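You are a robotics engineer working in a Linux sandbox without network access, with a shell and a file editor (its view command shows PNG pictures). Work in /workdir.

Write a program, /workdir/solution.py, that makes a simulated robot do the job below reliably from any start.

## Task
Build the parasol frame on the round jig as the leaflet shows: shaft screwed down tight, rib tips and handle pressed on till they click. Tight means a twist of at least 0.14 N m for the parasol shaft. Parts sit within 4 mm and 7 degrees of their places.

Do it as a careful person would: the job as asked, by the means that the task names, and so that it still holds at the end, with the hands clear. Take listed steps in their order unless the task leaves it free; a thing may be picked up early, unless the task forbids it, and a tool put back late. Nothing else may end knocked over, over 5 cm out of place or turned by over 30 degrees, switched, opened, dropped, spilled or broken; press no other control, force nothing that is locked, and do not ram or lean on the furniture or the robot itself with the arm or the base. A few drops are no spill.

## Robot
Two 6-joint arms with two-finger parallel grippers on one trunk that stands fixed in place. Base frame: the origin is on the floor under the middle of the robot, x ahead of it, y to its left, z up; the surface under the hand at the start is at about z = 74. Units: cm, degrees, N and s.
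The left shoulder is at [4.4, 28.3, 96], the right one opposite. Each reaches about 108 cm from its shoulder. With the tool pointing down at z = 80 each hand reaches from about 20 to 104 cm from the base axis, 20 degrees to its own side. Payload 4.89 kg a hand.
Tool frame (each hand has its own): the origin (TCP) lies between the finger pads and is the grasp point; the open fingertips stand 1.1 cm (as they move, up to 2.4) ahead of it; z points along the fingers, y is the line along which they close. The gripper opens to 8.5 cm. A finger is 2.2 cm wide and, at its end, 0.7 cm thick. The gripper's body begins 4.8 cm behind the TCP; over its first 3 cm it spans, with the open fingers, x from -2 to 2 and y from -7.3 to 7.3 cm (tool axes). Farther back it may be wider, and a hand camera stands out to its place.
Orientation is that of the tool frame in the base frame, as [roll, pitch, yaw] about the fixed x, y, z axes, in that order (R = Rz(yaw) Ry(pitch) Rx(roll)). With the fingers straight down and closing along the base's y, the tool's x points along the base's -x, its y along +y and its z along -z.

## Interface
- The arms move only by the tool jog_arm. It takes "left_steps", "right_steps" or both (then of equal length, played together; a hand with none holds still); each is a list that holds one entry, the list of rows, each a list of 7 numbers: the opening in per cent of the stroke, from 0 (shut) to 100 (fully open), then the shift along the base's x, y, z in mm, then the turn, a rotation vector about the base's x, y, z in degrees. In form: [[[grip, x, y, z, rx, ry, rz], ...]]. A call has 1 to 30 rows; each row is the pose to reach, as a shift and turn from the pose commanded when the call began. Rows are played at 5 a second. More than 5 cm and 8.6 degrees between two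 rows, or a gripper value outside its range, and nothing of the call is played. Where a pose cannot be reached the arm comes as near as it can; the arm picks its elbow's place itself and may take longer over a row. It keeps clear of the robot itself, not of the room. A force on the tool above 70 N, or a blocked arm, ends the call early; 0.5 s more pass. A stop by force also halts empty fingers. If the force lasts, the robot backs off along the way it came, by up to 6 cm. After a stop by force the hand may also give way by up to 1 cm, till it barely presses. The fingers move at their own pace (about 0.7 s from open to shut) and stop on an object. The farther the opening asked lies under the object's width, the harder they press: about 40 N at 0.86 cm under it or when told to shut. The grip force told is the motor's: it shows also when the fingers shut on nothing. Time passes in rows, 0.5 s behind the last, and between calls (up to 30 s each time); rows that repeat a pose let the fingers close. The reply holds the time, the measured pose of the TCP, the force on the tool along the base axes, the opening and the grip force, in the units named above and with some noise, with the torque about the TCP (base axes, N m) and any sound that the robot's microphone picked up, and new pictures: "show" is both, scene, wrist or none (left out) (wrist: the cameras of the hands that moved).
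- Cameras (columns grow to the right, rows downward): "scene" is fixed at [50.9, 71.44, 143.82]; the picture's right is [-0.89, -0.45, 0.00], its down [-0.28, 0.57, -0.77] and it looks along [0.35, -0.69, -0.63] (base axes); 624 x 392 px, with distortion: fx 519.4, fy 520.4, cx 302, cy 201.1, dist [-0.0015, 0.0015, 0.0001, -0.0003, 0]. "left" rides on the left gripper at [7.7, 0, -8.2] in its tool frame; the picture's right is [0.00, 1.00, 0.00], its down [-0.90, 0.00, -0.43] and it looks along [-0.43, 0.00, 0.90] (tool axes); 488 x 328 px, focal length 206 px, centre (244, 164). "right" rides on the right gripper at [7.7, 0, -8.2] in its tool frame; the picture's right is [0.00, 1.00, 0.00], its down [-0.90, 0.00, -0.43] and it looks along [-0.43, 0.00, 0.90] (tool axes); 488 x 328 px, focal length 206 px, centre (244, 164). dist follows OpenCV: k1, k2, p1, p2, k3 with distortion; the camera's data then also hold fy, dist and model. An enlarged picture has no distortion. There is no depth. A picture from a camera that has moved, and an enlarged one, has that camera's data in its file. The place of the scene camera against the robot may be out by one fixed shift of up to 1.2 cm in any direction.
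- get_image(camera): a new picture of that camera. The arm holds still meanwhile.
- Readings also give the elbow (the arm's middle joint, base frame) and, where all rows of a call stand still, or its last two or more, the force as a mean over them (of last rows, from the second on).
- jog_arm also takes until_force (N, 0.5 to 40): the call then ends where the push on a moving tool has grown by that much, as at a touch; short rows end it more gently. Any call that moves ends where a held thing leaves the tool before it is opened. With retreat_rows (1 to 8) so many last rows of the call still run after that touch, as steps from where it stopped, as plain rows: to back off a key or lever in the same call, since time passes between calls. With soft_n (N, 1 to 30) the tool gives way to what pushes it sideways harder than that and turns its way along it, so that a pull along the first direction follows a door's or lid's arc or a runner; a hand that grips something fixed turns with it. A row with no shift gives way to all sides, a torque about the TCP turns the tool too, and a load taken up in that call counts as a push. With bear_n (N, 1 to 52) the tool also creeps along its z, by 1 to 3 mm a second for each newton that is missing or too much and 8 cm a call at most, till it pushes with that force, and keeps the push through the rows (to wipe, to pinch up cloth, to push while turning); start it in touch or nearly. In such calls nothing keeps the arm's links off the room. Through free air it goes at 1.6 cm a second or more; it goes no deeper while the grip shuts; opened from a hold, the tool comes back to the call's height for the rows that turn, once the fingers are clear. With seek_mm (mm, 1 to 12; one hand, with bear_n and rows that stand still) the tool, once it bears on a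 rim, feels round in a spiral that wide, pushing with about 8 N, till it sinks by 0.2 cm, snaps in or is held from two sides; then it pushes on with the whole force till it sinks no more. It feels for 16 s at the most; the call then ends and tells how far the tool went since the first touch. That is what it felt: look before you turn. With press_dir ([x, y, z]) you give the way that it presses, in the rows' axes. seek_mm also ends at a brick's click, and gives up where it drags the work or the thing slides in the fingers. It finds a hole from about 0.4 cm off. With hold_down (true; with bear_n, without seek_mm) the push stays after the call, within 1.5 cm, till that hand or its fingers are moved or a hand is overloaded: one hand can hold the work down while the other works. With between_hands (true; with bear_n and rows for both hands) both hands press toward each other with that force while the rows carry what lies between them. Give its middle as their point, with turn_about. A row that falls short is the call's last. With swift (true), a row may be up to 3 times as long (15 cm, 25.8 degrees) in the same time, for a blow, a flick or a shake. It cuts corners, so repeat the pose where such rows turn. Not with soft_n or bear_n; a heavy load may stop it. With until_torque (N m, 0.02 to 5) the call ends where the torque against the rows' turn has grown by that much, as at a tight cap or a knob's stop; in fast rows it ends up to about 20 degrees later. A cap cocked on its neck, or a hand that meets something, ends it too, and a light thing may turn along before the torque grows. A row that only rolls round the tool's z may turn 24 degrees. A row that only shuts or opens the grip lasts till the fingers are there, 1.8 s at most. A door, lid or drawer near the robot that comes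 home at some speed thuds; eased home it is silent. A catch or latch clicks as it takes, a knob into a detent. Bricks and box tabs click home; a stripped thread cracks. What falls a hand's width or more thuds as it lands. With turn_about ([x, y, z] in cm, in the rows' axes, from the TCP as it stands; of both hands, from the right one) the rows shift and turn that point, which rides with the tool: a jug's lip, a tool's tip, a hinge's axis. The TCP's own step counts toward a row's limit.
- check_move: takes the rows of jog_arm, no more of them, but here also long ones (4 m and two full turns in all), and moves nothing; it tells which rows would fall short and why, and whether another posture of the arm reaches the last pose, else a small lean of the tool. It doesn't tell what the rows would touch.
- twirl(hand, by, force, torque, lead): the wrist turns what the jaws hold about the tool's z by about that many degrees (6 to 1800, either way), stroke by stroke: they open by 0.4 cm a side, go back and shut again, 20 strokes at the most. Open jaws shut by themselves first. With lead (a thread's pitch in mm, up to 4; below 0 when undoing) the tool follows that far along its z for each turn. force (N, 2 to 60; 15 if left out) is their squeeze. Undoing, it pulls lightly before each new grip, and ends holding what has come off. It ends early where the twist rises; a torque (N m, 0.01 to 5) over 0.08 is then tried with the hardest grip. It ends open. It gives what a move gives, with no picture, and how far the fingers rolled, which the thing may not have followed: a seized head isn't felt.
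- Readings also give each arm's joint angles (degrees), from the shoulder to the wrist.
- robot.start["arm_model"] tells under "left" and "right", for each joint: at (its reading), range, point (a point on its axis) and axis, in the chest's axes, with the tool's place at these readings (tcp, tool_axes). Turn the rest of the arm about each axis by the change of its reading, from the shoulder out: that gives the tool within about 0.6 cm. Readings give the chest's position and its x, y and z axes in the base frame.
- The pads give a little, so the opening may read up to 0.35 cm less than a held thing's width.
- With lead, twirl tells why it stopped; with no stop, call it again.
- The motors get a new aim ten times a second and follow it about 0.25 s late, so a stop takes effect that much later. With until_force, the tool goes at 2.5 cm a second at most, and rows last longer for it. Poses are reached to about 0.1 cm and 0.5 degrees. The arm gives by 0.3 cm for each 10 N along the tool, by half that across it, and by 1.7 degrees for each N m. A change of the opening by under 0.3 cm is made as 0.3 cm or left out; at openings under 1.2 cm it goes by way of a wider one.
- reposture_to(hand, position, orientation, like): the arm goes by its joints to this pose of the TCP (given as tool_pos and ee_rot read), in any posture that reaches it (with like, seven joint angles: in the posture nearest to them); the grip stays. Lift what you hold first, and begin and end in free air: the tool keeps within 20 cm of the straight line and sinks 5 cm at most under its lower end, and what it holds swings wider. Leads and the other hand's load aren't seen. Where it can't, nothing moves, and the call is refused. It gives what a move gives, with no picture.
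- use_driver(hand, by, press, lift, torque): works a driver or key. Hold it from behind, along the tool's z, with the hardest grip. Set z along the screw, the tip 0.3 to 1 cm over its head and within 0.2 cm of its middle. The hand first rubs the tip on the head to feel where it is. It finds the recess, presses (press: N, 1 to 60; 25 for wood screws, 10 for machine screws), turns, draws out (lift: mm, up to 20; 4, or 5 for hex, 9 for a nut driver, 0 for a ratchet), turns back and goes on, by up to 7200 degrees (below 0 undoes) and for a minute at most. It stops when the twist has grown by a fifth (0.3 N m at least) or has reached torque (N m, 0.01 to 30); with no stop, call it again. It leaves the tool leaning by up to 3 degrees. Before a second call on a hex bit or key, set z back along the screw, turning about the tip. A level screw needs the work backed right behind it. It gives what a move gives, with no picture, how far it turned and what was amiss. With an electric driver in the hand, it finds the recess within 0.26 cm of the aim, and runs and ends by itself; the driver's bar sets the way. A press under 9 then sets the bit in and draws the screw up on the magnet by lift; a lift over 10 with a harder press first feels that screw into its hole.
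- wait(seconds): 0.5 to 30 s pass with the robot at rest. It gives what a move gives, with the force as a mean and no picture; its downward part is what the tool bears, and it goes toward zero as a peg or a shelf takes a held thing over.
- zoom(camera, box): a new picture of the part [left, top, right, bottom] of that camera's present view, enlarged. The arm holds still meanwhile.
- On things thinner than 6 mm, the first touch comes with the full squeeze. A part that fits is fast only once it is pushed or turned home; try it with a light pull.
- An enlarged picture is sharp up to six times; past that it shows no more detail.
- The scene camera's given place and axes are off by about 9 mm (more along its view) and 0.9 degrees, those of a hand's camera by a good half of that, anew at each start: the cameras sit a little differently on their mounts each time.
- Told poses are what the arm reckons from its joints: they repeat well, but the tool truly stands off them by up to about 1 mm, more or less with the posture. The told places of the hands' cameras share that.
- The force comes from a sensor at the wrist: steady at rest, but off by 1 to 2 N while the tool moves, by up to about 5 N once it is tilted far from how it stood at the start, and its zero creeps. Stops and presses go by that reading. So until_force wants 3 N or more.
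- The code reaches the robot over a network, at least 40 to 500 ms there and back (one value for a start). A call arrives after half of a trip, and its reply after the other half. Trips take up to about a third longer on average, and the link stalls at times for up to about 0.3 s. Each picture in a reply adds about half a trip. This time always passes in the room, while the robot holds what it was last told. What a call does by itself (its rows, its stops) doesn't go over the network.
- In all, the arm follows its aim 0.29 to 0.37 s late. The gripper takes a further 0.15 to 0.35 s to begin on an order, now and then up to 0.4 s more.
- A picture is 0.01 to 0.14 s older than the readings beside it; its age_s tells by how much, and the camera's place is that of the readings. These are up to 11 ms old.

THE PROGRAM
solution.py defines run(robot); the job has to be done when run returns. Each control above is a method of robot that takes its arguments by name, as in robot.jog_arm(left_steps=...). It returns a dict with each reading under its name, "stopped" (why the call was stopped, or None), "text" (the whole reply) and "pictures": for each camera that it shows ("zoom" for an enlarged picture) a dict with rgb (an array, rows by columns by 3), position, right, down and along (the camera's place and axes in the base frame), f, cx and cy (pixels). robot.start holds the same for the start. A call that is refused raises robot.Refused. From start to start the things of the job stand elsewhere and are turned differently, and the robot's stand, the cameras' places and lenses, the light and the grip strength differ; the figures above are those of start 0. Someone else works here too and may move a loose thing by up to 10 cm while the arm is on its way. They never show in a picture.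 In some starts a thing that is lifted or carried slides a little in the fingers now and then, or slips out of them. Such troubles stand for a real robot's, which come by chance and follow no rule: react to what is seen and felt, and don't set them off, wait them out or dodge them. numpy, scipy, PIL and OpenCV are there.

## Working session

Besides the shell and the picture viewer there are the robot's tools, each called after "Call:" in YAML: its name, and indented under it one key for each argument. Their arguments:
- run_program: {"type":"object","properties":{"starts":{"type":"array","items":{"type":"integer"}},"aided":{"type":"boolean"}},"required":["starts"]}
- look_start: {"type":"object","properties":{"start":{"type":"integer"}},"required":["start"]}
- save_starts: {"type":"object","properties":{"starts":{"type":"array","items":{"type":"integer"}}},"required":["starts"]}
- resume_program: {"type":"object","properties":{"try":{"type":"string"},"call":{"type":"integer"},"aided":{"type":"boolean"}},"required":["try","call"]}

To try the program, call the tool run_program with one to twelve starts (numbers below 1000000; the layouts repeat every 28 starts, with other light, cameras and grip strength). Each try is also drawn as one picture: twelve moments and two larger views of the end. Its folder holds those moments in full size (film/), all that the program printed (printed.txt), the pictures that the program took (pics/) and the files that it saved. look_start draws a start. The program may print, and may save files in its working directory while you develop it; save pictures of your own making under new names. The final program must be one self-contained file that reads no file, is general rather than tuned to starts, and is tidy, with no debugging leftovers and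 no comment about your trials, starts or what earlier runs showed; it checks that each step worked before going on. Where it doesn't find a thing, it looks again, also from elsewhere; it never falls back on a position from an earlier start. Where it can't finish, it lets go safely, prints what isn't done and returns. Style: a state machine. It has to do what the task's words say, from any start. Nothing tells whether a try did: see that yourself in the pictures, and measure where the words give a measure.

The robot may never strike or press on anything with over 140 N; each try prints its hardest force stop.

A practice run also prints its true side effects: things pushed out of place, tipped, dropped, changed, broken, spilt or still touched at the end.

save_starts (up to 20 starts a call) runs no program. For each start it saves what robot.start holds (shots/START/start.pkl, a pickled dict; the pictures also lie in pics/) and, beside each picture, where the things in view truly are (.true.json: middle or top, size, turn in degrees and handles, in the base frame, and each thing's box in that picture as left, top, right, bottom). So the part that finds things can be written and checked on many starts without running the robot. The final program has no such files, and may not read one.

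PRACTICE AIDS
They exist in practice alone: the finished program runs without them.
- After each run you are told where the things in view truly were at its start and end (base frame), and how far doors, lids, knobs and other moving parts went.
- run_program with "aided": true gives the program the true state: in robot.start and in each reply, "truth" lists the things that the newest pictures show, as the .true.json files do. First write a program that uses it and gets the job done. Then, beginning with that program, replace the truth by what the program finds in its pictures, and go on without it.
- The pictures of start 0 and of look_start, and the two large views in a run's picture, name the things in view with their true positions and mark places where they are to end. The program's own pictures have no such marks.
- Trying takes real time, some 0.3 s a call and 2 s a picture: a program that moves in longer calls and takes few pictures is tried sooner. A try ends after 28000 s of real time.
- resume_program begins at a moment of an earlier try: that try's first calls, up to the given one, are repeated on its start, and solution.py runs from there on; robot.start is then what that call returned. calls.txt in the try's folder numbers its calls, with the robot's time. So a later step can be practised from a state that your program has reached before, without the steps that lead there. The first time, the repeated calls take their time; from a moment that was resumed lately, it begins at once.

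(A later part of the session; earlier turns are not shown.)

Call:
run_program:
  starts: [84,85,86,87,88,89,90,91,92,93,95,96]
  aided: true

```text
start 84: the program ran to its end; ended at 1875 s after 710 calls; force stops 0; side effects: none; picture: runs/021_start84/film.png
truly, at the start (base frame, cm): red crown middle [67.4, -12.4, 76.8], turned -132.0 degrees; parasol rib middle [82.2, 34.0, 78.2], turned -19.0 degrees; parasol rib middle [81.2, 31.0, 78.2], turned -19.0 degrees; parasol rib middle [80.2, 28.1, 78.2], turned -19.0 degrees; parasol rib middle [79.2, 25.2, 78.2], turned -19.0 degrees; parasol rib middle [78.2, 22.2, 78.2], turned -19.0 degrees; parasol rib middle [77.2, 19.3, 78.2], turned -19.0 degrees; keeper disc middle [97.6, -43.8, 74.4], turned -157.0 degrees; red runner middle [94.3, -7.9, 75.6], turned 33.0 degrees; red rib tip middle [67.8, -24.3, 75.2], turned -87.0 degrees; red rib tip middle [67.9, -27.4, 75.2], turned -87.0 degrees; red rib tip middle [68.1, -30.5, 75.2], turned -87.0 degrees; red rib tip middle [68.3, -33.6, 75.2], turned -87.0 degrees; red rib tip middle [68.4, -36.7, 75.2], turned -87.0 degrees; red rib tip middle [68.6, -39.8, 75.2], turned -87.0 degrees; parasol shaft middle [75.8, -25.2, 81.9], turned -91.0 degrees
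truly, at the end (base frame, cm): red crown middle [82.2, 1.0, 78.4], turned 150.0 degrees; parasol rib middle [73.8, 5.9, 80.7], turned 150.0 degrees; parasol rib middle [73.8, -3.9, 80.7], turned -150.0 degrees; parasol rib middle [82.2, 10.8, 80.7], turned 90.0 degrees; parasol rib middle [90.7, -3.9, 80.7], turned -30.0 degrees; parasol rib middle [82.2, -8.8, 80.7], turned -90.0 degrees; parasol rib middle [90.7, 5.9, 80.7], turned 30.0 degrees; keeper disc middle [82.2, 0.9, 79.5], turned -56.0 degrees; red runner middle [82.2, 1.0, 85.5], turned -20.0 degrees; red rib tip middle [98.3, 10.4, 82.8], turned -65.0 degrees; red rib tip middle [98.3, -8.2, 82.8], turned -114.0 degrees; red rib tip middle [82.2, 19.6, 82.8], turned -5.0 degrees; red rib tip middle [82.3, -17.5, 82.8], turned -179.0 degrees; red rib tip middle [66.2, -8.3, 82.7], turned 120.0 degrees; red rib tip middle [66.1, 10.2, 82.7], turned 60.0 degrees; parasol shaft middle [82.2, 1.0, 87.4], turned 2.0 degrees
SET_DOWN: the left arm has no free way to [91. 21. 80.]
SET_DOWN: the left arm has no free way to [91. 21. 80.]
SET_DOWN: the left arm has no free way to [91. 21. 80.]
SET_DOWN: the left arm has no free way to [91. 21. 80.]
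SET_DOWN: the left arm has no free way to [91. 21. 80.]
SET_DOWN: the left arm has no free way to [92. 21. 80.]
SET_DOWN: the left arm has no free way to [92. 21. 80.]
The parasol frame is built.
t 1875.1 calls 710 cpu 180 MB 265

start 85: the program ran to its end; ended at 1745 s after 659 calls; force stops 0; side effects: none; picture: runs/021_start85/film.png
truly, at the start (base frame, cm): red crown middle [77.2, -28.9, 76.8], turned 161.0 degrees; parasol rib middle [86.8, 40.6, 78.2], turned 0.0 degrees; parasol rib middle [86.8, 37.5, 78.2], turned 0.0 degrees; parasol rib middle [86.8, 34.4, 78.2], turned 0.0 degrees; parasol rib middle [86.8, 31.3, 78.2], turned 0.0 degrees; parasol rib middle [86.8, 28.2, 78.2], turned 0.0 degrees; parasol rib middle [86.8, 25.1, 78.2], turned 0.0 degrees; keeper disc middle [66.3, -52.6, 74.4], turned -8.0 degrees; red runner middle [84.2, -18.7, 75.6], turned 24.0 degrees; red rib tip middle [68.2, -30.5, 75.2], turned -98.0 degrees; red rib tip middle [67.8, -33.6, 75.2], turned -98.0 degrees; red rib tip middle [67.4, -36.6, 75.2], turned -98.0 degrees; red rib tip middle [66.9, -39.7, 75.2], turned -98.0 degrees; red rib tip middle [66.5, -42.8, 75.2], turned -98.0 degrees; red rib tip middle [66.0, -45.8, 75.2], turned -98.0 degrees; parasol shaft middle [93.2, -41.5, 81.9], turned -78.0 degrees
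truly, at the end (base frame, cm): red crown middle [82.2, -4.0, 78.4], turned -150.0 degrees; parasol rib middle [73.8, 0.9, 80.7], turned 150.0 degrees; parasol rib middle [73.7, -8.9, 80.7], turned -150.0 degrees; parasol rib middle [90.7, 0.9, 80.7], turned 30.0 degrees; parasol rib middle [82.2, -13.8, 80.7], turned -90.0 degrees; parasol rib middle [90.7, -8.9, 80.7], turned -30.0 degrees; parasol rib middle [82.2, 5.8, 80.7], turned 90.0 degrees; keeper disc middle [82.3, -4.0, 79.5], turned 115.0 degrees; red runner middle [82.2, -4.0, 85.5], turned -73.0 degrees; red rib tip middle [82.1, 14.5, 82.8], turned 0.0 degrees; red rib tip middle [98.3, 5.3, 82.8], turned -71.0 degrees; red rib tip middle [82.2, -22.6, 82.8], turned 180.0 degrees; red rib tip middle [98.3, -13.3, 82.8], turned -114.0 degrees; red rib tip middle [66.2, -13.3, 82.7], turned 120.0 degrees; red rib tip middle [66.2, 5.2, 82.7], turned 61.0 degrees; parasol shaft middle [82.2, -4.0, 87.4], turned -145.0 degrees
The parasol frame is built.
t 1744.5 calls 659 cpu 117 MB 267

start 86: the program ran to its end; ended at 1885 s after 727 calls; force stops 0; side effects: none; picture: runs/021_start86/film.png
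truly, at the start (base frame, cm): red crown middle [71.6, -26.0, 76.8], turned 68.0 degrees; parasol rib middle [79.3, 31.9, 78.2], turned 23.0 degrees; parasol rib middle [80.5, 29.1, 78.2], turned 23.0 degrees; parasol rib middle [81.7, 26.2, 78.2], turned 23.0 degrees; parasol rib middle [82.9, 23.4, 78.2], turned 23.0 degrees; parasol rib middle [84.2, 20.5, 78.2], turned 23.0 degrees; parasol rib middle [85.4, 17.7, 78.2], turned 23.0 degrees; keeper disc middle [90.2, -28.2, 74.4], turned 21.0 degrees; red runner middle [86.2, -55.5, 75.6], turned -154.0 degrees; red rib tip middle [72.8, -37.6, 75.2], turned -74.0 degrees; red rib tip middle [73.6, -40.5, 75.2], turned -74.0 degrees; red rib tip middle [74.5, -43.5, 75.2], turned -74.0 degrees; red rib tip middle [75.4, -46.5, 75.2], turned -74.0 degrees; red rib tip middle [76.2, -49.5, 75.2], turned -74.0 degrees; red rib tip middle [77.1, -52.4, 75.2], turned -74.0 degrees; parasol shaft middle [96.6, -46.4, 81.9], turned -109.0 degrees
truly, at the end (base frame, cm): red crown middle [82.2, -9.0, 78.4], turned 30.0 degrees; parasol rib middle [73.8, -13.9, 80.7], turned -150.0 degrees; parasol rib middle [82.2, 0.8, 80.7], turned 90.0 degrees; parasol rib middle [73.8, -4.1, 80.7], turned 151.0 degrees; parasol rib middle [90.8, -4.1, 80.7], turned 30.0 degrees; parasol rib middle [90.7, -13.9, 80.7], turned -30.0 degrees; parasol rib middle [82.2, -18.8, 80.7], turned -90.0 degrees; keeper disc middle [82.2, -9.0, 79.5], turned 80.0 degrees; red runner middle [82.3, -9.0, 85.5], turned -2.0 degrees; red rib tip middle [98.3, -18.3, 82.8], turned -114.0 degrees; red rib tip middle [82.2, -27.5, 82.8], turned 180.0 degrees; red rib tip middle [82.1, 9.6, 82.8], turned 0.0 degrees; red rib tip middle [98.3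, 0.3, 82.8], turned -72.0 degrees; red rib tip middle [66.1, 0.2, 82.7], turned 60.0 degrees; red rib tip middle [66.2, -18.3, 82.7], turned 120.0 degrees; parasol shaft middle [82.2, -9.0, 87.4], turned -6.0 degrees
The parasol frame is built.
t 1885.3 calls 727 cpu 136 MB 268

start 87: the program ran to its end; ended at 1938 s after 802 calls; force stops 0; side effects: none; picture: runs/021_start87/film.png
truly, at the start (base frame, cm): red crown middle [95.3, -43.9, 76.8], turned 74.0 degrees; parasol rib middle [83.5, 43.5, 78.2], turned 1.0 degrees; parasol rib middle [83.6, 40.4, 78.2], turned 1.0 degrees; parasol rib middle [83.6, 37.3, 78.2], turned 1.0 degrees; parasol rib middle [83.7, 34.2, 78.2], turned 1.0 degrees; parasol rib middle [83.8, 31.1, 78.2], turned 1.0 degrees; parasol rib middle [83.8, 28.0, 78.2], turned 1.0 degrees; keeper disc middle [77.3, -21.7, 74.4], turned -76.0 degrees; red runner middle [89.9, -13.8, 75.6], turned 58.0 degrees; red rib tip middle [69.1, -25.2, 75.2], turned -92.0 degrees; red rib tip middle [69.0, -28.3, 75.2], turned -92.0 degrees; red rib tip middle [68.8, -31.4, 75.2], turned -92.0 degrees; red rib tip middle [68.7, -34.5, 75.2], turned -92.0 degrees; red rib tip middle [68.6, -37.6, 75.2], turned -92.0 degrees; red rib tip middle [68.5, -40.7, 75.2], turned -92.0 degrees; parasol shaft middle [82.4, -39.7, 81.9], turned -69.0 degrees
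truly, at the end (base frame, cm): red crown middle [82.2, 1.0, 78.4], turned 150.0 degrees; parasol rib middle [90.7, -3.9, 80.7], turned -30.0 degrees; parasol rib middle [73.8, -3.9, 80.7], turned -150.0 degrees; parasol rib middle [73.8, 5.9, 80.7], turned 150.0 degrees; parasol rib middle [82.2, -8.8, 80.7], turned -90.0 degrees; parasol rib middle [82.2, 10.8, 80.7], turned 90.0 degrees; parasol rib middle [90.7, 5.9, 80.7], turned 30.0 degrees; keeper disc middle [82.2, 0.9, 79.5], turned -122.0 degrees; red runner middle [82.3, 1.0, 85.5], turned 83.0 degrees; red rib tip middle [98.3, 10.3, 82.8], turned -66.0 degrees; red rib tip middle [82.2, -17.6, 82.8], turned 180.0 degrees; red rib tip middle [82.2, 19.5, 82.8], turned -5.0 degrees; red rib tip middle [98.3, -8.3, 82.8], turned -114.0 degrees; red rib tip middle [66.2, 10.2, 82.7], turned 60.0 degrees; red rib tip middle [66.2, -8.3, 82.7], turned 120.0 degrees; parasol shaft middle [82.2, 1.0, 87.4], turned 21.0 degrees
PICK: the crown is not where it was seen
PICK: the rib tip is not where it was seen
The parasol frame is built.
t 1937.8 calls 802 cpu 161 MB 324

start 88: the program ran to its end; ended at 1848 s after 767 calls; force stops 1, the hardest at 78 N; side effects: none; picture: runs/021_start88/film.png
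truly, at the start (base frame, cm): red crown middle [77.0, -16.3, 76.8], turned -26.0 degrees; parasol rib middle [93.2, 30.0, 78.2], turned -29.0 degrees; parasol rib middle [91.7, 27.2, 78.2], turned -29.0 degrees; parasol rib middle [90.3, 24.5, 78.2], turned -29.0 degrees; parasol rib middle [88.8, 21.8, 78.2], turned -29.0 degrees; parasol rib middle [87.3, 19.1, 78.2], turned -29.0 degrees; parasol rib middle [85.8, 16.3, 78.2], turned -29.0 degrees; keeper disc middle [96.1, -53.1, 74.4], turned -15.0 degrees; red runner middle [74.1, -51.9, 75.6], turned 167.0 degrees; red rib tip middle [81.4, -26.6, 75.2], turned -82.0 degrees; red rib tip middle [81.8, -29.6, 75.2], turned -82.0 degrees; red rib tip middle [82.3, -32.7, 75.2], turned -82.0 degrees; red rib tip middle [82.7, -35.8, 75.2], turned -82.0 degrees; red rib tip middle [83.2, -38.8, 75.2], turned -82.0 degrees; red rib tip middle [83.6, -41.9, 75.2], turned -82.0 degrees; parasol shaft middle [101.4, -40.5, 81.9], turned -93.0 degrees
truly, at the end (base frame, cm): red crown middle [92.2, -4.0, 78.4], turned 91.0 degrees; parasol rib middle [92.2, -13.8, 80.7], turned -90.0 degrees; parasol rib middle [91.7, 27.2, 78.2], turned -29.0 degrees; parasol rib middle [90.2, 24.5, 78.2], turned -29.0 degrees; parasol rib middle [83.6, -9.0, 80.7], turned -150.0 degrees; parasol rib middle [98.1, 2.8, 76.5], turned 112.0 degrees; parasol rib middle [98.8, 5.3, 75.4], turned -169.0 degrees; keeper disc middle [96.1, -53.1, 74.4], turned -15.0 degrees; red runner middle [74.1, -51.9, 75.6], turned 167.0 degrees; red rib tip middle [81.4, -26.6, 75.2], turned -82.0 degrees; red rib tip middle [81.8, -29.6, 75.2], turned -82.0 degrees; red rib tip middle [82.3, -32.7, 75.2], turned -82.0 degrees; red rib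 tip middle [82.7, -35.8, 75.2], turned -82.0 degrees; red rib tip middle [83.2, -38.8, 75.2], turned -82.0 degrees; red rib tip middle [83.6, -41.9, 75.2], turned -82.0 degrees; parasol shaft middle [101.4, -40.5, 81.9], turned -93.0 degrees
INSERT: the right arm stopped on its way: stopped in row 10 (right hand): the force on the tool passed its limit at 78 N (the readings are from after the stop); the commanded pose is now the measured one
OFFER: the right arm stopped on its way: stopped in row 4 (right hand): the held thing left the tool; the commanded pose is now the measured one
PLAN: a rib is not in sight
PLAN: no grasp brings the rib to its place
PICK: the left hand met something before it was in place
PICK: the left hand met something before it was in place
PICK: the left hand met something before it was in place
PLAN: no grasp brings the rib to its place
PICK: the left hand met something before it was in place
Not done: rib, rib, rib, keeper disc, shaft, runner, handle, rib tip, rib tip, rib tip, rib tip, rib tip, rib tip, tightening the shaft
t 1847.5 calls 767 cpu 353 MB 463

start 89: the program ran to its end; ended at 2449 s after 1065 calls; force stops 0; side effects: none; picture: runs/021_start89/film.png
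truly, at the start (base frame, cm): red crown middle [72.1, -56.0, 76.8], turned -95.0 degrees; parasol rib middle [71.5, 26.3, 78.2], turned 9.0 degrees; parasol rib middle [72.0, 23.2, 78.2], turned 9.0 degrees; parasol rib middle [72.5, 20.2, 78.2], turned 9.0 degrees; parasol rib middle [73.1, 17.1, 78.2], turned 9.0 degrees; parasol rib middle [73.6, 14.1, 78.2], turned 9.0 degrees; parasol rib middle [74.1, 11.0, 78.2], turned 9.0 degrees; keeper disc middle [85.3, -30.5, 74.4], turned -158.0 degrees; red runner middle [91.7, -22.6, 75.6], turned -44.0 degrees; red rib tip middle [70.3, -31.0, 75.2], turned -87.0 degrees; red rib tip middle [70.5, -34.1, 75.2], turned -87.0 degrees; red rib tip middle [70.6, -37.2, 75.2], turned -87.0 degrees; red rib tip middle [70.8, -40.3, 75.2], turned -87.0 degrees; red rib tip middle [70.9, -43.4, 75.2], turned -87.0 degrees; red rib tip middle [71.1, -46.5, 75.2], turned -87.0 degrees; parasol shaft middle [86.1, -51.3, 81.9], turned -62.0 degrees
truly, at the end (base frame, cm): red crown middle [82.2, -9.0, 78.4], turned -30.0 degrees; parasol rib middle [82.2, 0.8, 80.7], turned 91.0 degrees; parasol rib middle [90.8, -13.9, 80.7], turned -30.0 degrees; parasol rib middle [90.7, -4.1, 80.7], turned 30.0 degrees; parasol rib middle [73.8, -13.9, 80.7], turned -150.0 degrees; parasol rib middle [82.2, -18.8, 80.7], turned -90.0 degrees; parasol rib middle [73.7, -4.1, 80.7], turned 150.0 degrees; keeper disc middle [82.2, -8.9, 79.5], turned 35.0 degrees; red runner middle [82.2, -9.0, 85.5], turned 70.0 degrees; red rib tip middle [98.3, -18.2, 82.8], turned -114.0 degrees; red rib tip middle [82.3, -27.6, 82.8], turned -180.0 degrees; red rib tip middle [66.2, -18.3, 82.7], turned 120.0 degrees; red rib tip middle [66.1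, 0.2, 82.7], turned 29.0 degrees; red rib tip middle [82.2, 9.5, 82.8], turned 12.0 degrees; red rib tip middle [98.2, 0.4, 82.8], turned 153.0 degrees; parasol shaft middle [82.2, -9.0, 87.4], turned 138.0 degrees
INSERT: the right arm stopped on its way: stopped in row 6 (right hand): the held thing left the tool; the commanded pose is now the measured one
INSERT: the left arm stopped on its way: stopped in row 10 (right hand): the held thing left the tool; the commanded pose is now the measured one
INSERT: the right arm stopped on its way: stopped in row 6 (right hand): the held thing left the tool; the commanded pose is now the measured one
The parasol frame is built.
t 2449.1 calls 1065 cpu 192 MB 329

start 90: the program ran to its end; ended at 1846 s after 710 calls; force stops 0; side effects: none; picture: runs/021_start90/film.png
truly, at the start (base frame, cm): red crown middle [92.9, -26.0, 76.8], turned -13.0 degrees; parasol rib middle [74.5, 29.9, 78.2], turned 16.0 degrees; parasol rib middle [75.4, 26.9, 78.2], turned 16.0 degrees; parasol rib middle [76.2, 23.9, 78.2], turned 16.0 degrees; parasol rib middle [77.1, 20.9, 78.2], turned 16.0 degrees; parasol rib middle [77.9, 18.0, 78.2], turned 16.0 degrees; parasol rib middle [78.8, 15.0, 78.2], turned 16.0 degrees; keeper disc middle [94.9, -53.0, 74.4], turned 68.0 degrees; red runner middle [81.8, -26.5, 75.6], turned -66.0 degrees; red rib tip middle [70.8, -36.7, 75.2], turned -81.0 degrees; red rib tip middle [71.3, -39.7, 75.2], turned -81.0 degrees; red rib tip middle [71.8, -42.8, 75.2], turned -81.0 degrees; red rib tip middle [72.3, -45.9, 75.2], turned -81.0 degrees; red rib tip middle [72.8, -48.9, 75.2], turned -81.0 degrees; red rib tip middle [73.2, -52.0, 75.2], turned -81.0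 degrees; parasol shaft middle [101.8, -43.9, 81.9], turned -67.0 degrees
truly, at the end (base frame, cm): red crown middle [82.2, -9.0, 78.4], turned 30.0 degrees; parasol rib middle [82.2, 0.8, 80.7], turned 90.0 degrees; parasol rib middle [73.8, -13.9, 80.7], turned -150.0 degrees; parasol rib middle [73.8, -4.1, 80.7], turned 151.0 degrees; parasol rib middle [82.2, -18.8, 80.7], turned -90.0 degrees; parasol rib middle [90.7, -4.0, 80.7], turned 30.0 degrees; parasol rib middle [90.7, -13.9, 80.7], turned -30.0 degrees; keeper disc middle [82.3, -9.0, 79.5], turned -141.0 degrees; red runner middle [82.3, -9.0, 85.5], turned -31.0 degrees; red rib tip middle [98.3, 0.4, 82.8], turned -59.0 degrees; red rib tip middle [82.2, 9.6, 82.8], turned 1.0 degrees; red rib tip middle [98.3, -18.2, 82.8], turned -114.0 degrees; red rib tip middle [82.2, -27.5, 82.8], turned -180.0 degrees; red rib tip middle [66.1, 0.2, 82.7], turned 60.0 degrees; red rib tip middle [66.2, -18.3, 82.7], turned 120.0 degrees; parasol shaft middle [82.2, -9.0, 87.4], turned 35.0 degrees
The parasol frame is built.
t 1845.7 calls 710 cpu 100 MB 267

start 91: the program ran to its end; ended at 1702 s after 679 calls; force stops 0; side effects: none; picture: runs/021_start91/film.png
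truly, at the start (base frame, cm): red crown middle [94.5, -41.6, 76.8], turned -54.0 degrees; parasol rib middle [84.1, 36.9, 78.2], turned 16.0 degrees; parasol rib middle [85.0, 33.9, 78.2], turned 16.0 degrees; parasol rib middle [85.8, 31.0, 78.2], turned 16.0 degrees; parasol rib middle [86.7, 28.0, 78.2], turned 16.0 degrees; parasol rib middle [87.5, 25.0, 78.2], turned 16.0 degrees; parasol rib middle [88.4, 22.0, 78.2], turned 16.0 degrees; keeper disc middle [75.7, -14.8, 74.4], turned 126.0 degrees; red runner middle [70.6, 2.4, 75.6], turned 41.0 degrees; red rib tip middle [72.2, -26.1, 75.2], turned -87.0 degrees; red rib tip middle [72.4, -29.2, 75.2], turned -87.0 degrees; red rib tip middle [72.6, -32.3, 75.2], turned -87.0 degrees; red rib tip middle [72.8, -35.4, 75.2], turned -87.0 degrees; red rib tip middle [72.9, -38.5, 75.2], turned -87.0 degrees; red rib tip middle [73.1, -41.6, 75.2], turned -87.0 degrees; parasol shaft middle [101.5, -28.4, 81.9], turned -127.0 degrees
truly, at the end (base frame, cm): red crown middle [87.2, 1.0, 78.4], turned 30.0 degrees; parasol rib middle [87.2, -8.8, 80.7], turned -90.0 degrees; parasol rib middle [78.7, -3.8, 80.7], turned -150.0 degrees; parasol rib middle [87.2, 10.8, 80.7], turned 90.0 degrees; parasol rib middle [95.7, -3.9, 80.7], turned -30.0 degrees; parasol rib middle [95.7, 5.9, 80.7], turned 30.0 degrees; parasol rib middle [78.8, 5.9, 80.7], turned 149.0 degrees; keeper disc middle [87.2, 1.0, 79.5], turned -161.0 degrees; red runner middle [87.2, 0.9, 85.5], turned 2.0 degrees; red rib tip middle [87.3, -17.6, 82.8], turned -180.0 degrees; red rib tip middle [103.3, -8.3, 82.8], turned -100.0 degrees; red rib tip middle [87.2, 19.5, 82.8], turned 1.0 degrees; red rib tip middle [103.3,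 10.3, 82.8], turned -72.0 degrees; red rib tip middle [71.2, 10.2, 82.7], turned 60.0 degrees; red rib tip middle [71.1, -8.2, 82.7], turned 120.0 degrees; parasol shaft middle [87.2, 1.0, 87.4], turned -87.0 degrees
The parasol frame is built.
t 1701.6 calls 679 cpu 95 MB 266

start 92: the program ran to its end; ended at 2952 s after 1315 calls; force stops 0; side effects: pf tip1 on the floor; picture: runs/021_start92/film.png
truly, at the start (base frame, cm): red crown middle [81.9, -21.5, 76.8], turned -141.0 degrees; parasol rib middle [88.0, 41.5, 78.2], turned -16.0 degrees; parasol rib middle [87.2, 38.5, 78.2], turned -16.0 degrees; parasol rib middle [86.3, 35.6, 78.2], turned -16.0 degrees; parasol rib middle [85.4, 32.6, 78.2], turned -16.0 degrees; parasol rib middle [84.6, 29.6, 78.2], turned -16.0 degrees; parasol rib middle [83.7, 26.6, 78.2], turned -16.0 degrees; keeper disc middle [76.7, -12.3, 74.4], turned -13.0 degrees; red runner middle [90.5, -36.6, 75.6], turned -123.0 degrees; red rib tip middle [73.0, -28.6, 75.2], turned -93.0 degrees; red rib tip middle [72.8, -31.7, 75.2], turned -93.0 degrees; red rib tip middle [72.7, -34.8, 75.2], turned -93.0 degrees; red rib tip middle [72.5, -37.9, 75.2], turned -93.0 degrees; red rib tip middle [72.4, -41.0, 75.2], turned -93.0 degrees; red rib tip middle [72.2, -44.1, 75.2], turned -93.0 degrees; parasol shaft middle [93.3, -26.5, 81.9], turned -83.0 degrees
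truly, at the end (base frame, cm): red crown middle [87.2, 1.0, 78.4], turned -150.0 degrees; parasol rib middle [78.7, 5.9, 80.7], turned 150.0 degrees; parasol rib middle [87.2, -8.8, 80.7], turned -90.0 degrees; parasol rib middle [95.7, 5.8, 80.7], turned 30.0 degrees; parasol rib middle [78.7, -3.9, 80.7], turned -150.0 degrees; parasol rib middle [95.7, -3.9, 80.7], turned -29.0 degrees; parasol rib middle [88.5, 10.9, 80.6], turned 80.0 degrees; keeper disc middle [87.2, 1.0, 79.5], turned -55.0 degrees; red runner middle [87.1, 0.9, 85.5], turned -56.0 degrees; red rib tip middle [103.2, 10.2, 82.7], turned -88.0 degrees; red rib tip middle [103.3, -8.2, 82.8], turned -99.0 degrees; red rib tip middle [74.6, 18.9, 74.5], turned 180.0 degrees; red rib tip middle [87.3, -17.6, 82.8], turned -180.0 degrees; red rib tip middle [72.3, -44.1, 75.2], turned -92.0 degrees; parasol shaft middle [87.2, 1.0, 87.4], turned -39.0 degrees; red handle middle [87.2, 1.0, 95.3], turned -152.0 degrees
INSERT: the left arm stopped on its way: stopped in row 6 (left hand): the held thing left the tool; the commanded pose is now the measured one
INSERT: the left arm stopped on its way: stopped in row 6 (left hand): the held thing left the tool; the commanded pose is now the measured one
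SET_DOWN: the right arm stopped on its way: stopped in row 8 (right hand): the held thing left the tool; the commanded pose is now the measured one
PLAN: a rib tip is not in sight
PICK: the rib tip is not where it was seen
PLAN: a rib tip is not in sight
PLAN: a rib tip is not in sight
PLAN: a rib tip is not in sight
PLAN: a rib tip is not in sight
PRESS: the rib tip has not clicked
PRESS: the rib tip has not clicked
PRESS: the rib tip has not clicked
PRESS: the rib tip has not clicked
PRESS: the rib tip has not clicked
PRESS: the rib tip has not clicked
Not done: rib tip, rib tip, rib tip
t 2951.5 calls 1315 cpu 262 MB 416

start 93: the program ran to its end; ended at 1893 s after 649 calls; force stops 0; side effects: none; picture: runs/021_start93/film.png
truly, at the start (base frame, cm): red crown middle [83.7, -45.5, 76.8], turned 4.0 degrees; parasol rib middle [97.4, 42.2, 78.2], turned -22.0 degrees; parasol rib middle [96.2, 39.4, 78.2], turned -22.0 degrees; parasol rib middle [95.1, 36.5, 78.2], turned -22.0 degrees; parasol rib middle [94.0, 33.6, 78.2], turned -22.0 degrees; parasol rib middle [92.8, 30.7, 78.2], turned -22.0 degrees; parasol rib middle [91.7, 27.8, 78.2], turned -22.0 degrees; keeper disc middle [94.7, -16.6, 74.4], turned -92.0 degrees; red runner middle [74.3, -11.9, 75.6], turned 90.0 degrees; red rib tip middle [76.1, -26.1, 75.2], turned -98.0 degrees; red rib tip middle [75.7, -29.2, 75.2], turned -98.0 degrees; red rib tip middle [75.3, -32.3, 75.2], turned -98.0 degrees; red rib tip middle [74.8, -35.3, 75.2], turned -98.0 degrees; red rib tip middle [74.4, -38.4, 75.2], turned -98.0 degrees; red rib tip middle [74.0, -41.5, 75.2], turned -98.0 degrees; parasol shaft middle [86.0, -32.1, 81.9], turned -97.0 degrees
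truly, at the end (base frame, cm): red crown middle [87.2, 1.0, 78.4], turned 90.0 degrees; parasol rib middle [87.2, -8.8, 80.7], turned -90.0 degrees; parasol rib middle [78.7, -3.9, 80.7], turned -150.0 degrees; parasol rib middle [78.7, 5.9, 80.7], turned 150.0 degrees; parasol rib middle [95.7, -3.9, 80.7], turned -30.0 degrees; parasol rib middle [95.7, 5.9, 80.7], turned 30.0 degrees; parasol rib middle [87.2, 10.8, 80.7], turned 90.0 degrees; keeper disc middle [87.2, 1.0, 79.5], turned -56.0 degrees; red runner middle [87.2, 1.0, 85.5], turned 7.0 degrees; red rib tip middle [87.1, 19.6, 82.8], turned 12.0 degrees; red rib tip middle [103.3, -8.2, 82.8], turned -100.0 degrees; red rib tip middle [87.2, -17.5, 82.8], turned -171.0 degrees; red rib tip middle [103.3, 10.4, 82.8], turned -71.0 degrees; red rib tip middle [71.2, -8.3, 82.7], turned 120.0 degrees; red rib tip middle [71.2, 10.3, 82.7], turned 60.0 degrees; parasol shaft middle [87.2, 1.0, 87.4], turned -28.0 degrees
The parasol frame is built.
t 1892.8 calls 649 cpu 87 MB 267

start 95: the program ran to its end; ended at 1716 s after 702 calls; force stops 0; side effects: none; picture: runs/021_start95/film.png
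truly, at the start (base frame, cm): red crown middle [91.4, -31.1, 76.8], turned 86.0 degrees; parasol rib middle [83.1, 31.1, 78.2], turned -5.0 degrees; parasol rib middle [82.8, 28.0, 78.2], turned -5.0 degrees; parasol rib middle [82.6, 24.9, 78.2], turned -5.0 degrees; parasol rib middle [82.3, 21.8, 78.2], turned -5.0 degrees; parasol rib middle [82.1, 18.7, 78.2], turned -5.0 degrees; parasol rib middle [81.8, 15.6, 78.2], turned -5.0 degrees; keeper disc middle [94.4, -60.4, 74.4], turned -85.0 degrees; red runner middle [88.3, -37.7, 75.6], turned -101.0 degrees; red rib tip middle [79.8, -36.7, 75.2], turned -119.0 degrees; red rib tip middle [78.3, -39.4, 75.2], turned -119.0 degrees; red rib tip middle [76.8, -42.1, 75.2], turned -119.0 degrees; red rib tip middle [75.3, -44.8, 75.2], turned -119.0 degrees; red rib tip middle [73.7, -47.5, 75.2], turned -119.0 degrees; red rib tip middle [72.2, -50.2, 75.2], turned -119.0 degrees; parasol shaft middle [105.5, -49.9, 81.9], turned -80.0 degrees
truly, at the end (base frame, cm): red crown middle [87.2, -14.0, 78.4], turned -150.0 degrees; parasol rib middle [95.7, -18.9, 80.7], turned -30.0 degrees; parasol rib middle [87.2, -4.2, 80.7], turned 90.0 degrees; parasol rib middle [95.7, -9.0, 80.7], turned 30.0 degrees; parasol rib middle [87.2, -23.8, 80.7], turned -90.0 degrees; parasol rib middle [78.7, -9.1, 80.7], turned 151.0 degrees; parasol rib middle [78.8, -18.9, 80.7], turned -150.0 degrees; keeper disc middle [87.2, -14.0, 79.5], turned 111.0 degrees; red runner middle [87.2, -14.0, 85.5], turned 148.0 degrees; red rib tip middle [71.2, -23.3, 82.7], turned 120.0 degrees; red rib tip middle [87.3, -32.5, 82.8], turned -179.0 degrees; red rib tip middle [71.1, -4.8, 82.7], turned 61.0 degrees; red rib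 tip middle [87.1, 4.6, 82.8], turned -5.0 degrees; red rib tip middle [103.3, -4.6, 82.8], turned -79.0 degrees; red rib tip middle [103.3, -23.3, 82.8], turned -114.0 degrees; parasol shaft middle [87.2, -14.0, 87.4], turned 6.0 degrees
The parasol frame is built.
t 1716.4 calls 702 cpu 130 MB 266

start 96: the program ran to its end; ended at 818 s after 302 calls; force stops 0; side effects: none; picture: runs/021_start96/film.png
truly, at the start (base frame, cm): red crown middle [68.1, -21.7, 76.8], turned -10.0 degrees; parasol rib middle [95.3, 33.9, 78.2], turned -31.0 degrees; parasol rib middle [93.7, 31.3, 78.2], turned -31.0 degrees; parasol rib middle [92.1, 28.6, 78.2], turned -31.0 degrees; parasol rib middle [90.5, 26.0, 78.2], turned -31.0 degrees; parasol rib middle [88.9, 23.3, 78.2], turned -31.0 degrees; parasol rib middle [87.3, 20.7, 78.2], turned -31.0 degrees; keeper disc middle [80.1, -21.4, 74.4], turned 78.0 degrees; red runner middle [82.8, -57.8, 75.6], turned -138.0 degrees; red rib tip middle [66.6, -31.7, 75.2], turned -91.0 degrees; red rib tip middle [66.6, -34.7, 75.2], turned -91.0 degrees; red rib tip middle [66.5, -37.8, 75.2], turned -91.0 degrees; red rib tip middle [66.5, -40.9, 75.2], turned -91.0 degrees; red rib tip middle [66.4, -44.0, 75.2], turned -91.0 degrees; red rib tip middle [66.4, -47.1, 75.2], turned -91.0 degrees; parasol shaft middle [88.9, -37.2, 81.9], turned -90.0 degrees
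truly, at the end (base frame, cm): red crown middle [82.2, -4.0, 78.4], turned -92.0 degrees; parasol rib middle [73.7, -8.9, 80.7], turned -150.0 degrees; parasol rib middle [90.1, -8.4, 77.0], turned 62.0 degrees; parasol rib middle [81.0, -14.2, 77.0], turned 81.0 degrees; parasol rib middle [90.8, 1.0, 80.7], turned 30.0 degrees; parasol rib middle [73.7, 1.0, 80.7], turned 150.0 degrees; parasol rib middle [82.2, 5.8, 80.7], turned 90.0 degrees; keeper disc middle [82.2, -4.0, 80.2], turned 162.0 degrees; red runner middle [82.8, -57.8, 75.6], turned -138.0 degrees; red rib tip middle [66.6, -31.7, 75.2], turned -91.0 degrees; red rib tip middle [66.6, -34.7, 75.2], turned -91.0 degrees; red rib tip middle [66.5, -37.8, 75.2], turned -91.0 degrees; red rib tip middle [66.5, -40.9, 75.2], turned -91.0 degrees; red rib tip middle [66.4, -44.0, 75.2], turned -91.0 degrees; red rib tip middle [66.4, -47.1, 75.2], turned -91.0 degrees; parasol shaft middle [65.9, 10.6, 74.8], turned 13.0 degrees
INSERT: the shaft is not seen in the fingers
INSERT: the shaft is not seen in the fingers
INSERT: the shaft is not seen in the fingers
INSERT: the shaft is not seen in the fingers
INSERT: the shaft is not seen in the fingers
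INSERT: the shaft is not seen in the fingers
INSERT: the shaft is not seen in the fingers
INSERT: the shaft is not seen in the fingers
Not done: shaft, runner, handle, rib tip, rib tip, rib tip, rib tip, rib tip, rib tip, tightening the shaft
t 817.6 calls 302 cpu 77 MB 265
```

```bash
cd /workdir && ls runs/021_start96 && cat tools/tr && grep -v '^    ' runs/021_start96/trace.txt | cut -c1-170 | awk 'NR>2' | grep -v 'fit jig' | tail -n +40 | head -120
```

```text
calls.txt
film
film.png
img0.bin
log.pkl
pics
printed.txt
solution.py
trace.txt
#!/bin/bash
# tr RUN from to : trace lines between call numbers
python3 - "$@" <<'P'
import sys,re,glob
run,a,b=sys.argv[1],int(sys.argv[2]),int(sys.argv[3]); n=0; mode=sys.argv[4] if len(sys.argv)>4 else ''
for l in open(glob.glob(f'/workdir/runs/{run}/trace.txt')[0]):
    m=re.match(r'     (\d+) ',l) or re.match(r'[A-Z_]+ call (\d+)',l)
    if m: n=int(m.group(1))
    if a<=n<=b:
        if 's' in mode and (l.startswith('     ') or l.startswith('PLAN') or 'fit jig' in l): continue
        if 'm' not in mode: l=re.sub(r' M \[.*?\]','',l)
        l=re.sub(r'  +',' ',l.rstrip()).replace(',','').replace('0.','.') if 0 else re.sub(r'(?<![\d])0\.','.',re.sub(r'  +',' ',l.rstrip()).replace(',',''))
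        print(l[:150])
P
  fit crown sup 0.88 seen 0.49 d [-0.02  0.    0.    0.14 -0.09 -0.16]
  fit rib sup 0.93 seen 0.86 d [ 0.15 -0.01  0.04  0.03  0.04 -0.03]
  fit rib sup 0.94 seen 0.86 d [ 0.01 -0.02 -0.04  0.03 -0.01  0.  ]
  hold d [-0.   -0.01  0.03  0.02  0.27 -0.05]
CHECK call 140 t 386.4
  fit rib sup 0.92 seen 1.70 d [ 0.08  0.01  0.02 -0.32 -0.25 -0.01]
PLAN call 144 t 390.5
  leg left rib w 0.4 c 0 lean 20.0 20.0 [85.1  32.68 75.39] [82.18 -5.84 77.86]
PICK call 144 t 390.5
  fit rib sup 0.95 seen 0.84 d [-0.02  0.05 -0.   -0.   -0.    0.01]
INSERT call 154 t 417.5
  fit rib sup 0.62 seen 1.03 d [-0.01 -0.02  0.1  -0.11  0.81  0.16]
  fit crown sup 0.80 seen 0.73 d [ 0.01  0.03 -0.   -0.12 -0.03 -0.37]
  fit rib sup 0.92 seen 1.03 d [-0.08 -0.02  0.25 -0.22  4.32  0.05]
  fit rib sup 0.92 seen 1.03 d [ 0.02 -0.    0.   -0.19  0.03 -0.05]
  hold d [-0.08 -0.02  0.25 -0.22  4.32  0.05]
CHECK call 162 t 438.8
  fit rib sup 0.92 seen 1.66 d [-0.06 -0.01 -0.06 -0.38  0.04 -0.05]
PLAN call 166 t 442.9
  leg left rib w 0.4 c 0 lean 0.0 0.0 [88.39 38.04 75.36] [80.64 -4.95 77.86]
PICK call 166 t 442.9
  fit rib sup 0.95 seen 0.77 d [-0.07 -0.06 -0.   -0.04 -0.    0.02]
INSERT call 174 t 464.8
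  fit rib sup 0.71 seen 1.01 d [-0.    0.    0.02  0.01  0.12 -0.01]
  fit crown sup 0.91 seen 0.96 d [ 0.02  0.    0.    0.11 -0.09 -0.02]
  fit rib sup 0.75 seen 0.98 d [ 0.2   0.01 -0.17  0.01 -1.2   0.  ]
  fit rib sup 0.74 seen 0.98 d [ 0.04  0.   -0.09  0.01  0.01  0.01]
  hold d [-0.    0.    0.02  0.01  0.12 -0.01]
CHECK call 181 t 487.1
  fit rib sup 0.80 seen 1.80 d [ 0.03 -0.05  0.06 -0.22 -0.17  0.07]
PLAN call 185 t 491.2
  leg left rib w 0.4 c 0 lean 0.0 0.0 [81.94 27.38 75.35] [80.64 -3.17 77.85]
PICK call 185 t 491.2
  fit rib sup 0.95 seen 0.65 d [-0.26  0.02  0.    0.    0.01  0.05]
INSERT call 194 t 521.2
  fit rib sup 0.88 seen 0.74 d [-0.01 -0.01  0.04  0.04  0.57  0.19]
  fit crown sup 0.76 seen 0.52 d [ 0.   -0.03  0.01  0.06 -0.12  0.07]
  fit rib sup 0.92 seen 0.72 d [ 0.18 -0.    0.05  0.1   0.32  0.2 ]
  fit rib sup 0.92 seen 0.72 d [ 0.05  0.   -0.01  0.12 -0.02  0.07]
  hold d [-0.01 -0.01  0.04  0.04  0.57  0.19]
CHECK call 204 t 547.9
  fit rib sup 0.86 seen 1.68 d [ 0.16  0.04  0.04  0.37 -0.1  -0.05]
PLAN call 208 t 551.8
  leg left rib w 0.4 c 0 lean 0.0 0.0 [80.31 24.73 75.34] [82.18 -2.28 77.85]
PICK call 208 t 551.8
  fit rib sup 0.96 seen 0.77 d [ 0.01 -0.03 -0.   -0.02  0.    0.06]
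INSERT call 217 t 573.3
  fit rib sup 0.78 seen 0.94 d [-0.01  0.01  0.04 -0.01 -0.03 -0.  ]
  fit crown sup 0.80 seen 0.79 d [ 0.01  0.01 -0.02 -0.1  -0.02  0.25]
  fit rib sup 0.78 seen 0.94 d [-0.02  0.01  0.1  -0.04  0.12 -0.02]
  fit rib sup 0.78 seen 0.94 d [ 0.04  0.02  0.02 -0.04 -0.01 -0.02]
  hold d [-0.01  0.01  0.04 -0.01 -0.03 -0.  ]
CHECK call 225 t 596.2
  fit rib sup 0.85 seen 1.76 d [ 0.   -0.01  0.02  0.19 -0.04  0.  ]
PLAN call 229 t 600.1
  leg right keeper disc w 4.8 c 0.8 lean 10.0 10.0 [ 80.06 -21.42  73.95] [82.18 -4.07 79.01]
PICK call 229 t 600.1
  fit keeper disc sup 0.97 seen 1.00 d [ 0.17  0.02  0.09 -0.06 -0.33  0.  ]
INSERT call 239 t 628.5
  fit keeper disc sup 0.73 seen 1.33 d [-0.01  0.   -0.    0.27 -0.49  0.05]
  fit crown sup 0.77 seen 1.04 d [ 0.03  0.02  0.01 -0.17  0.08 -0.3 ]
  fit keeper disc sup 0.73 seen 1.32 d [-0.11 -0.    0.02  0.39 -0.28  0.07]
  fit keeper disc sup 0.75 seen 1.32 d [-0.13 -0.01 -0.04  0.14  0.22  0.02]
  hold d [-0.01  0.   -0.    0.27 -0.49  0.05]
CHECK call 249 t 654.4
  fit keeper disc sup 0.82 seen 1.93 d [-0.1  -0.    0.05 -0.11  0.05  0.  ]
PLAN call 253 t 658.5
  leg right shaft w 1.0 c 0.2 lean 0.0 0.0 [ 88.85 -37.24  74.43] [82.2  -4.02 79.92]
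PICK call 253 t 658.5
  fit shaft sup 0.82 seen 0.77 d [0.11 0.02 0.01 0.03 0.11 0.  ]
INSERT call 260 t 679.4
  fit shaft sup 0.26 seen 1.26 d [-0.23  0.04  0.    0.11  1.25 -0.  ]
  fit crown sup 0.59 seen 0.77 d [ 0.04  0.04 -0.   -0.14  0.09  0.04]
  fit shaft sup 0.27 seen 1.27 d [-0.28  0.05 -0.05  0.13  0.84 -0.  ]
  fit shaft sup 0.35 seen 1.33 d [ 0.01  0.    0.03  0.07 -0.05  0.  ]
  !! the shaft is not seen in the fingers
RECOVER call 264 t 689.0
PLAN call 264 t 689.0
  leg right shaft w 1.0 c 0.0 lean None 0.0 None [82.2  -4.02 79.92]
INSERT call 264 t 689.0
  fit shaft sup 0.25 seen 1.28 d [-0.2  -0.05 -0.   -0.05  1.07 -0.  ]
  fit crown sup 0.51 seen 0.84 d [ 0.04  0.05 -0.   -0.18  0.13  0.13]
  fit shaft sup 0.30 seen 1.31 d [-0.24 -0.07 -0.27 -0.11  0.39  0.  ]
  fit shaft sup 0.33 seen 1.36 d [ 0.05 -0.13 -0.   -0.25  0.    0.  ]
  !! the shaft is not seen in the fingers
RECOVER call 269 t 704.9
PLAN call 269 t 704.9
  leg right shaft w 1.0 c 0.0 lean None 0.0 None [82.2  -4.02 79.92]
INSERT call 269 t 704.9
  fit shaft sup 0.23 seen 1.28 d [-0.16 -0.06 -0.   -0.12  0.87 -0.  ]
  fit crown sup 0.49 seen 0.86 d [ 0.04  0.05  0.   -0.13  0.11  0.03]
  fit shaft sup 0.31 seen 1.31 d [-0.21 -0.09 -0.3  -0.17  0.32 -0.  ]
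  fit shaft sup 0.31 seen 1.31 d [ 0.07 -0.11 -0.03 -0.21  0.02 -0.  ]
  !! the shaft is not seen in the fingers
RECOVER call 274 t 721.0
PLAN call 274 t 721.0
  leg right shaft w 1.0 c 0.0 lean None 0.0 None [82.2  -4.02 79.92]
INSERT call 274 t 721.0
  fit shaft sup 0.26 seen 1.29 d [-0.16 -0.03 -0.   -0.04  0.87 -0.  ]
  fit crown sup 0.32 seen 0.90 d [ 0.02 -0.    0.   -0.02  0.06  0.02]
  fit shaft sup 0.30 seen 1.31 d [-0.2  -0.02 -0.24 -0.01  0.29 -0.  ]
  fit shaft sup 0.34 seen 1.42 d [ 0.01 -0.02 -0.15 -0.05  0.    0.  ]
  !! the shaft is not seen in the fingers
RECOVER call 278 t 735.2
PLAN call 278 t 735.2
  leg right shaft w 1.0 c 0.0 lean None 0.0 None [82.2  -4.02 79.92]
INSERT call 278 t 735.2
  fit shaft sup 0.27 seen 1.31 d [-0.15  0.07 -0.01  0.11  0.81 -0.  ]
  fit crown sup 0.32 seen 0.77 d [ 0.02 -0.    0.    0.    0.08  0.01]
  fit shaft sup 0.29 seen 1.33 d [-0.19  0.04 -0.21  0.05  0.34 -0.01]
  fit shaft sup 0.35 seen 1.44 d [ 0.23  0.11 -0.07  0.3  -1.65  0.02]
  !! the shaft is not seen in the fingers
RECOVER call 283 t 751.2
PLAN call 283 t 751.2
  leg right shaft w 1.0 c 0.0 lean None 0.0 None [82.2  -4.02 79.92]
INSERT call 283 t 751.2
  fit shaft sup 0.26 seen 1.29 d [-0.15  0.09 -0.01  0.14  0.8  -0.  ]
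  fit crown sup 0.32 seen 0.83 d [ 0.02 -0.    0.    0.01  0.08 -0.03]
  fit shaft sup 0.31 seen 1.32 d [-0.2   0.06 -0.26  0.13  0.27 -0.  ]
  fit shaft sup 0.34 seen 1.42 d [ 0.04  0.12 -0.09  0.28 -0.15 -0.  ]
```

View /workdir/runs/021_start96/film.png

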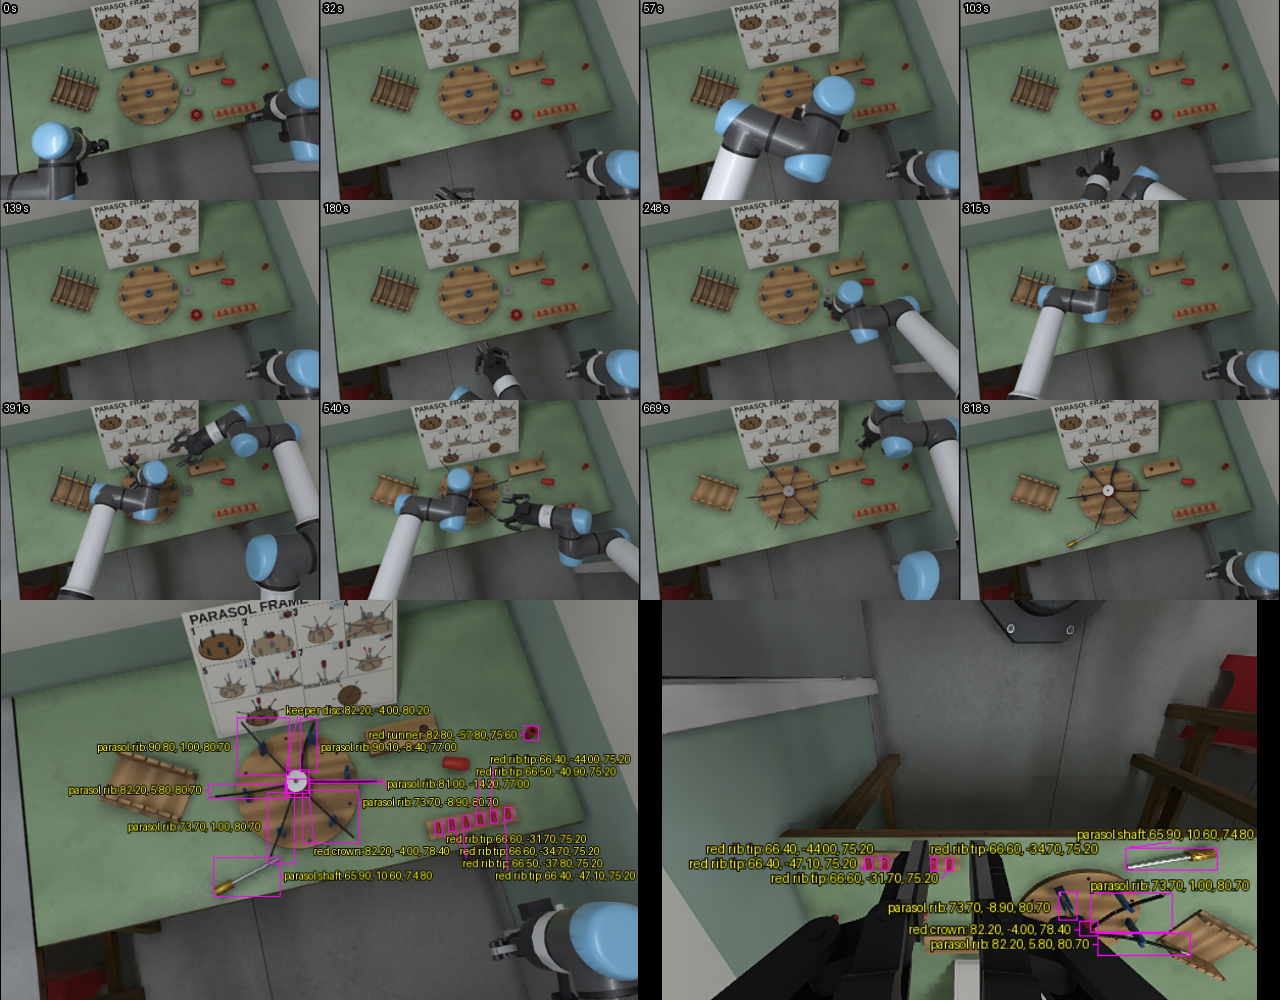

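```bash
cd /workdir && cat tools/crop.py tools/sf.py; tools/tr 021_start96 253 264; tools/tr 021_start96 290 310 | grep -v fit
```

```text
exec(open('/workdir/dev/off.py').read())
def crop(v,P,pts,half=1.6,size=380,label=''):
    c=v.pixels(P); r=half/v.grain(P); s=size/2/r
    M=np.array([[s,0,size/2-s*c[0]],[0,s,size/2-s*c[1]]])
    im=cv2.warpAffine((255*np.clip(v.rgb[...,::-1]/200,0,1)**.6).astype('u1'),M,(size,size),flags=cv2.INTER_CUBIC)
    for p in pts: cv2.circle(im,tuple(np.round((v.pixels(p)-c)*s+size/2).astype(int).tolist()),1,(0,255,255),-1)
    if v.pose[2,1]>0: im=im[::-1,::-1].copy()
    cv2.putText(im,label,(3,14),0,.5,(255,255,255),1); return im
if __name__=='__main__':
    D,V=load(sys.argv[1]); L=D['log']; ims=[]
    for i in map(int,sys.argv[2].split()):
        F=L[i]['fits'][-1]
        for j in(i-1,i):
            pts=[outline(pc,p,V[j],150 if n=='rib' else 20)[0] for n,p in F if n!='jig' for pc in KINDS[n].shapes.values()]
            pts+=[apply(p@RIB_END,[[0,0,z] for z in(0,.45,.9,SPIGOT)]) for n,p in F if n=='rib']
            ims.append(crop(V[j],apply(F[0][1],[0,0,-.8]),np.vstack(pts),float(sys.argv[3]),label=str(j)))
    mont(ims,'/workdir/tmp/m.png',4,1)
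# sf.py cols scale RUN "idx" [RUN "idx" ...] : logged views with their final fits
exec(open('/workdir/dev/off.py').read())
ims=[]
for run,idx in zip(sys.argv[3::2],sys.argv[4::2]):
    D,V=load(run); L=D['log']
    for i in map(int,idx.split()):
        f=L[i].get('fits') or L[min(i+1,len(L)-1)].get('fits') or [[]]
        ims.append(show(V[i],[Thing(KINDS[n],p) for n,p in f[-1 if L[i]['tag']!='pick' else 0]],2,label=f'{run[-2:]}/{i} {V[i].tag} {V[i].side}'))
mont(ims,'/workdir/tmp/m.png',int(sys.argv[1]),float(sys.argv[2])/2)
 253 zoom right pic 73
 fit keeper disc sup .82 seen 1.93 d [-.1 -. .05 -.11 .05 . ]
PLAN call 253 t 658.5
 leg right shaft w 1.0 c .2 lean .0 .0 [ 88.85 -37.24 74.43] [82.2 -4.02 79.92]
PICK call 253 t 658.5
 254 l 20 [42.0 29.99 106.01] F [.4 -.3 .8] w 1.28 .1
 255 r 14 [88.94 -37.22 94.39] F [-.6 .3 .1] w 1.89 .1
 256 r 7 [88.88 -37.2 89.47] F [.8 -.3 .8] w 1.89 .0
 257 zoom right pic 74
 fit shaft sup .82 seen .77 d [.11 .02 .01 .03 .11 . ]
 258 r 12 uf [88.96 -37.21 85.19] F [.2 -.8 .9] w 1.89 .1
 259 r 3 [88.96 -37.22 85.19] F [.2 .0 1.0] w .96 52.0
 260 r 9 uf [88.99 -37.24 88.73] F [.3 -.1 -1.0] w .96 52.4
INSERT call 260 t 679.4
 261 r 14 [82.41 -4.53 92.82] F [6.4 -14.2 1.8] w 1.34 50.6
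 262 zoom right pic 75
 263 l 21 [70.9 9.69 91.16] F [1.6 1.1 1.6] w 1.28 .0
 264 zoom left pic 76
 fit shaft sup .26 seen 1.26 d [-.23 .04 . .11 1.25 -. ]
 fit jig sup .65 seen .17 d [ .01 . . -. . . ]
 fit crown sup .59 seen .77 d [ .04 .04 -. -.14 .09 .04]
 fit shaft sup .27 seen 1.27 d [-.28 .05 -.05 .13 .84 -. ]
 fit shaft sup .35 seen 1.33 d [ .01 . .03 .07 -.05 . ]
 !! the shaft is not seen in the fingers
RECOVER call 264 t 689.0
PLAN call 264 t 689.0
 leg right shaft w 1.0 c .0 lean None .0 None [82.2 -4.02 79.92]
INSERT call 264 t 689.0
 290 l 20 [70.59 10.55 91.1] F [2.0 1.3 1.5] w 1.28 .0
 291 zoom left pic 88
 !! the shaft is not seen in the fingers
RECOVER call 291 t 778.3
PLAN call 291 t 778.3
 leg right shaft w 1.0 c .0 lean None .0 None [82.2 -4.02 79.92]
INSERT call 291 t 778.3
 292 l 20 [42.0 30.01 105.95] F [.5 -.1 .8] w 1.28 .0
 293 zoom right pic 89
 294 l 21 [70.6 10.55 91.05] F [1.6 1.4 1.3] w 1.28 .1
 295 zoom left pic 90
 !! the shaft is not seen in the fingers
FINISH call 295 t 792.2
RECOVER call 295 t 792.2
SET_DOWN call 295 t 792.2
 296 l 21 [41.98 29.94 106.03] F [.4 -.2 1.1] w 1.28 .0
 297 r 6 [81.41 -2.87 93.61] F [6.7 -15.7 3.3] w 1.89 49.4
 298 r 18 [69.19 16.67 88.01] F [.2 -.7 -.2] w .96 51.6
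 299 r 9 uf [69.31 16.42 86.94] F [.8 -.6 .8] w .96 51.4 stopped in row 6 (right hand): the force on the tool changed by as muc
 300 r 3 [69.24 16.42 86.93] F [.7 -1.0 .9] w 1.92 .0
 301 r 7 [69.2 16.35 91.12] F [.4 -.5 -.1] w 1.92 .0
 302 r 20 [41.95 -29.96 105.97] F [.7 .2 .2] w 1.92 .0
```

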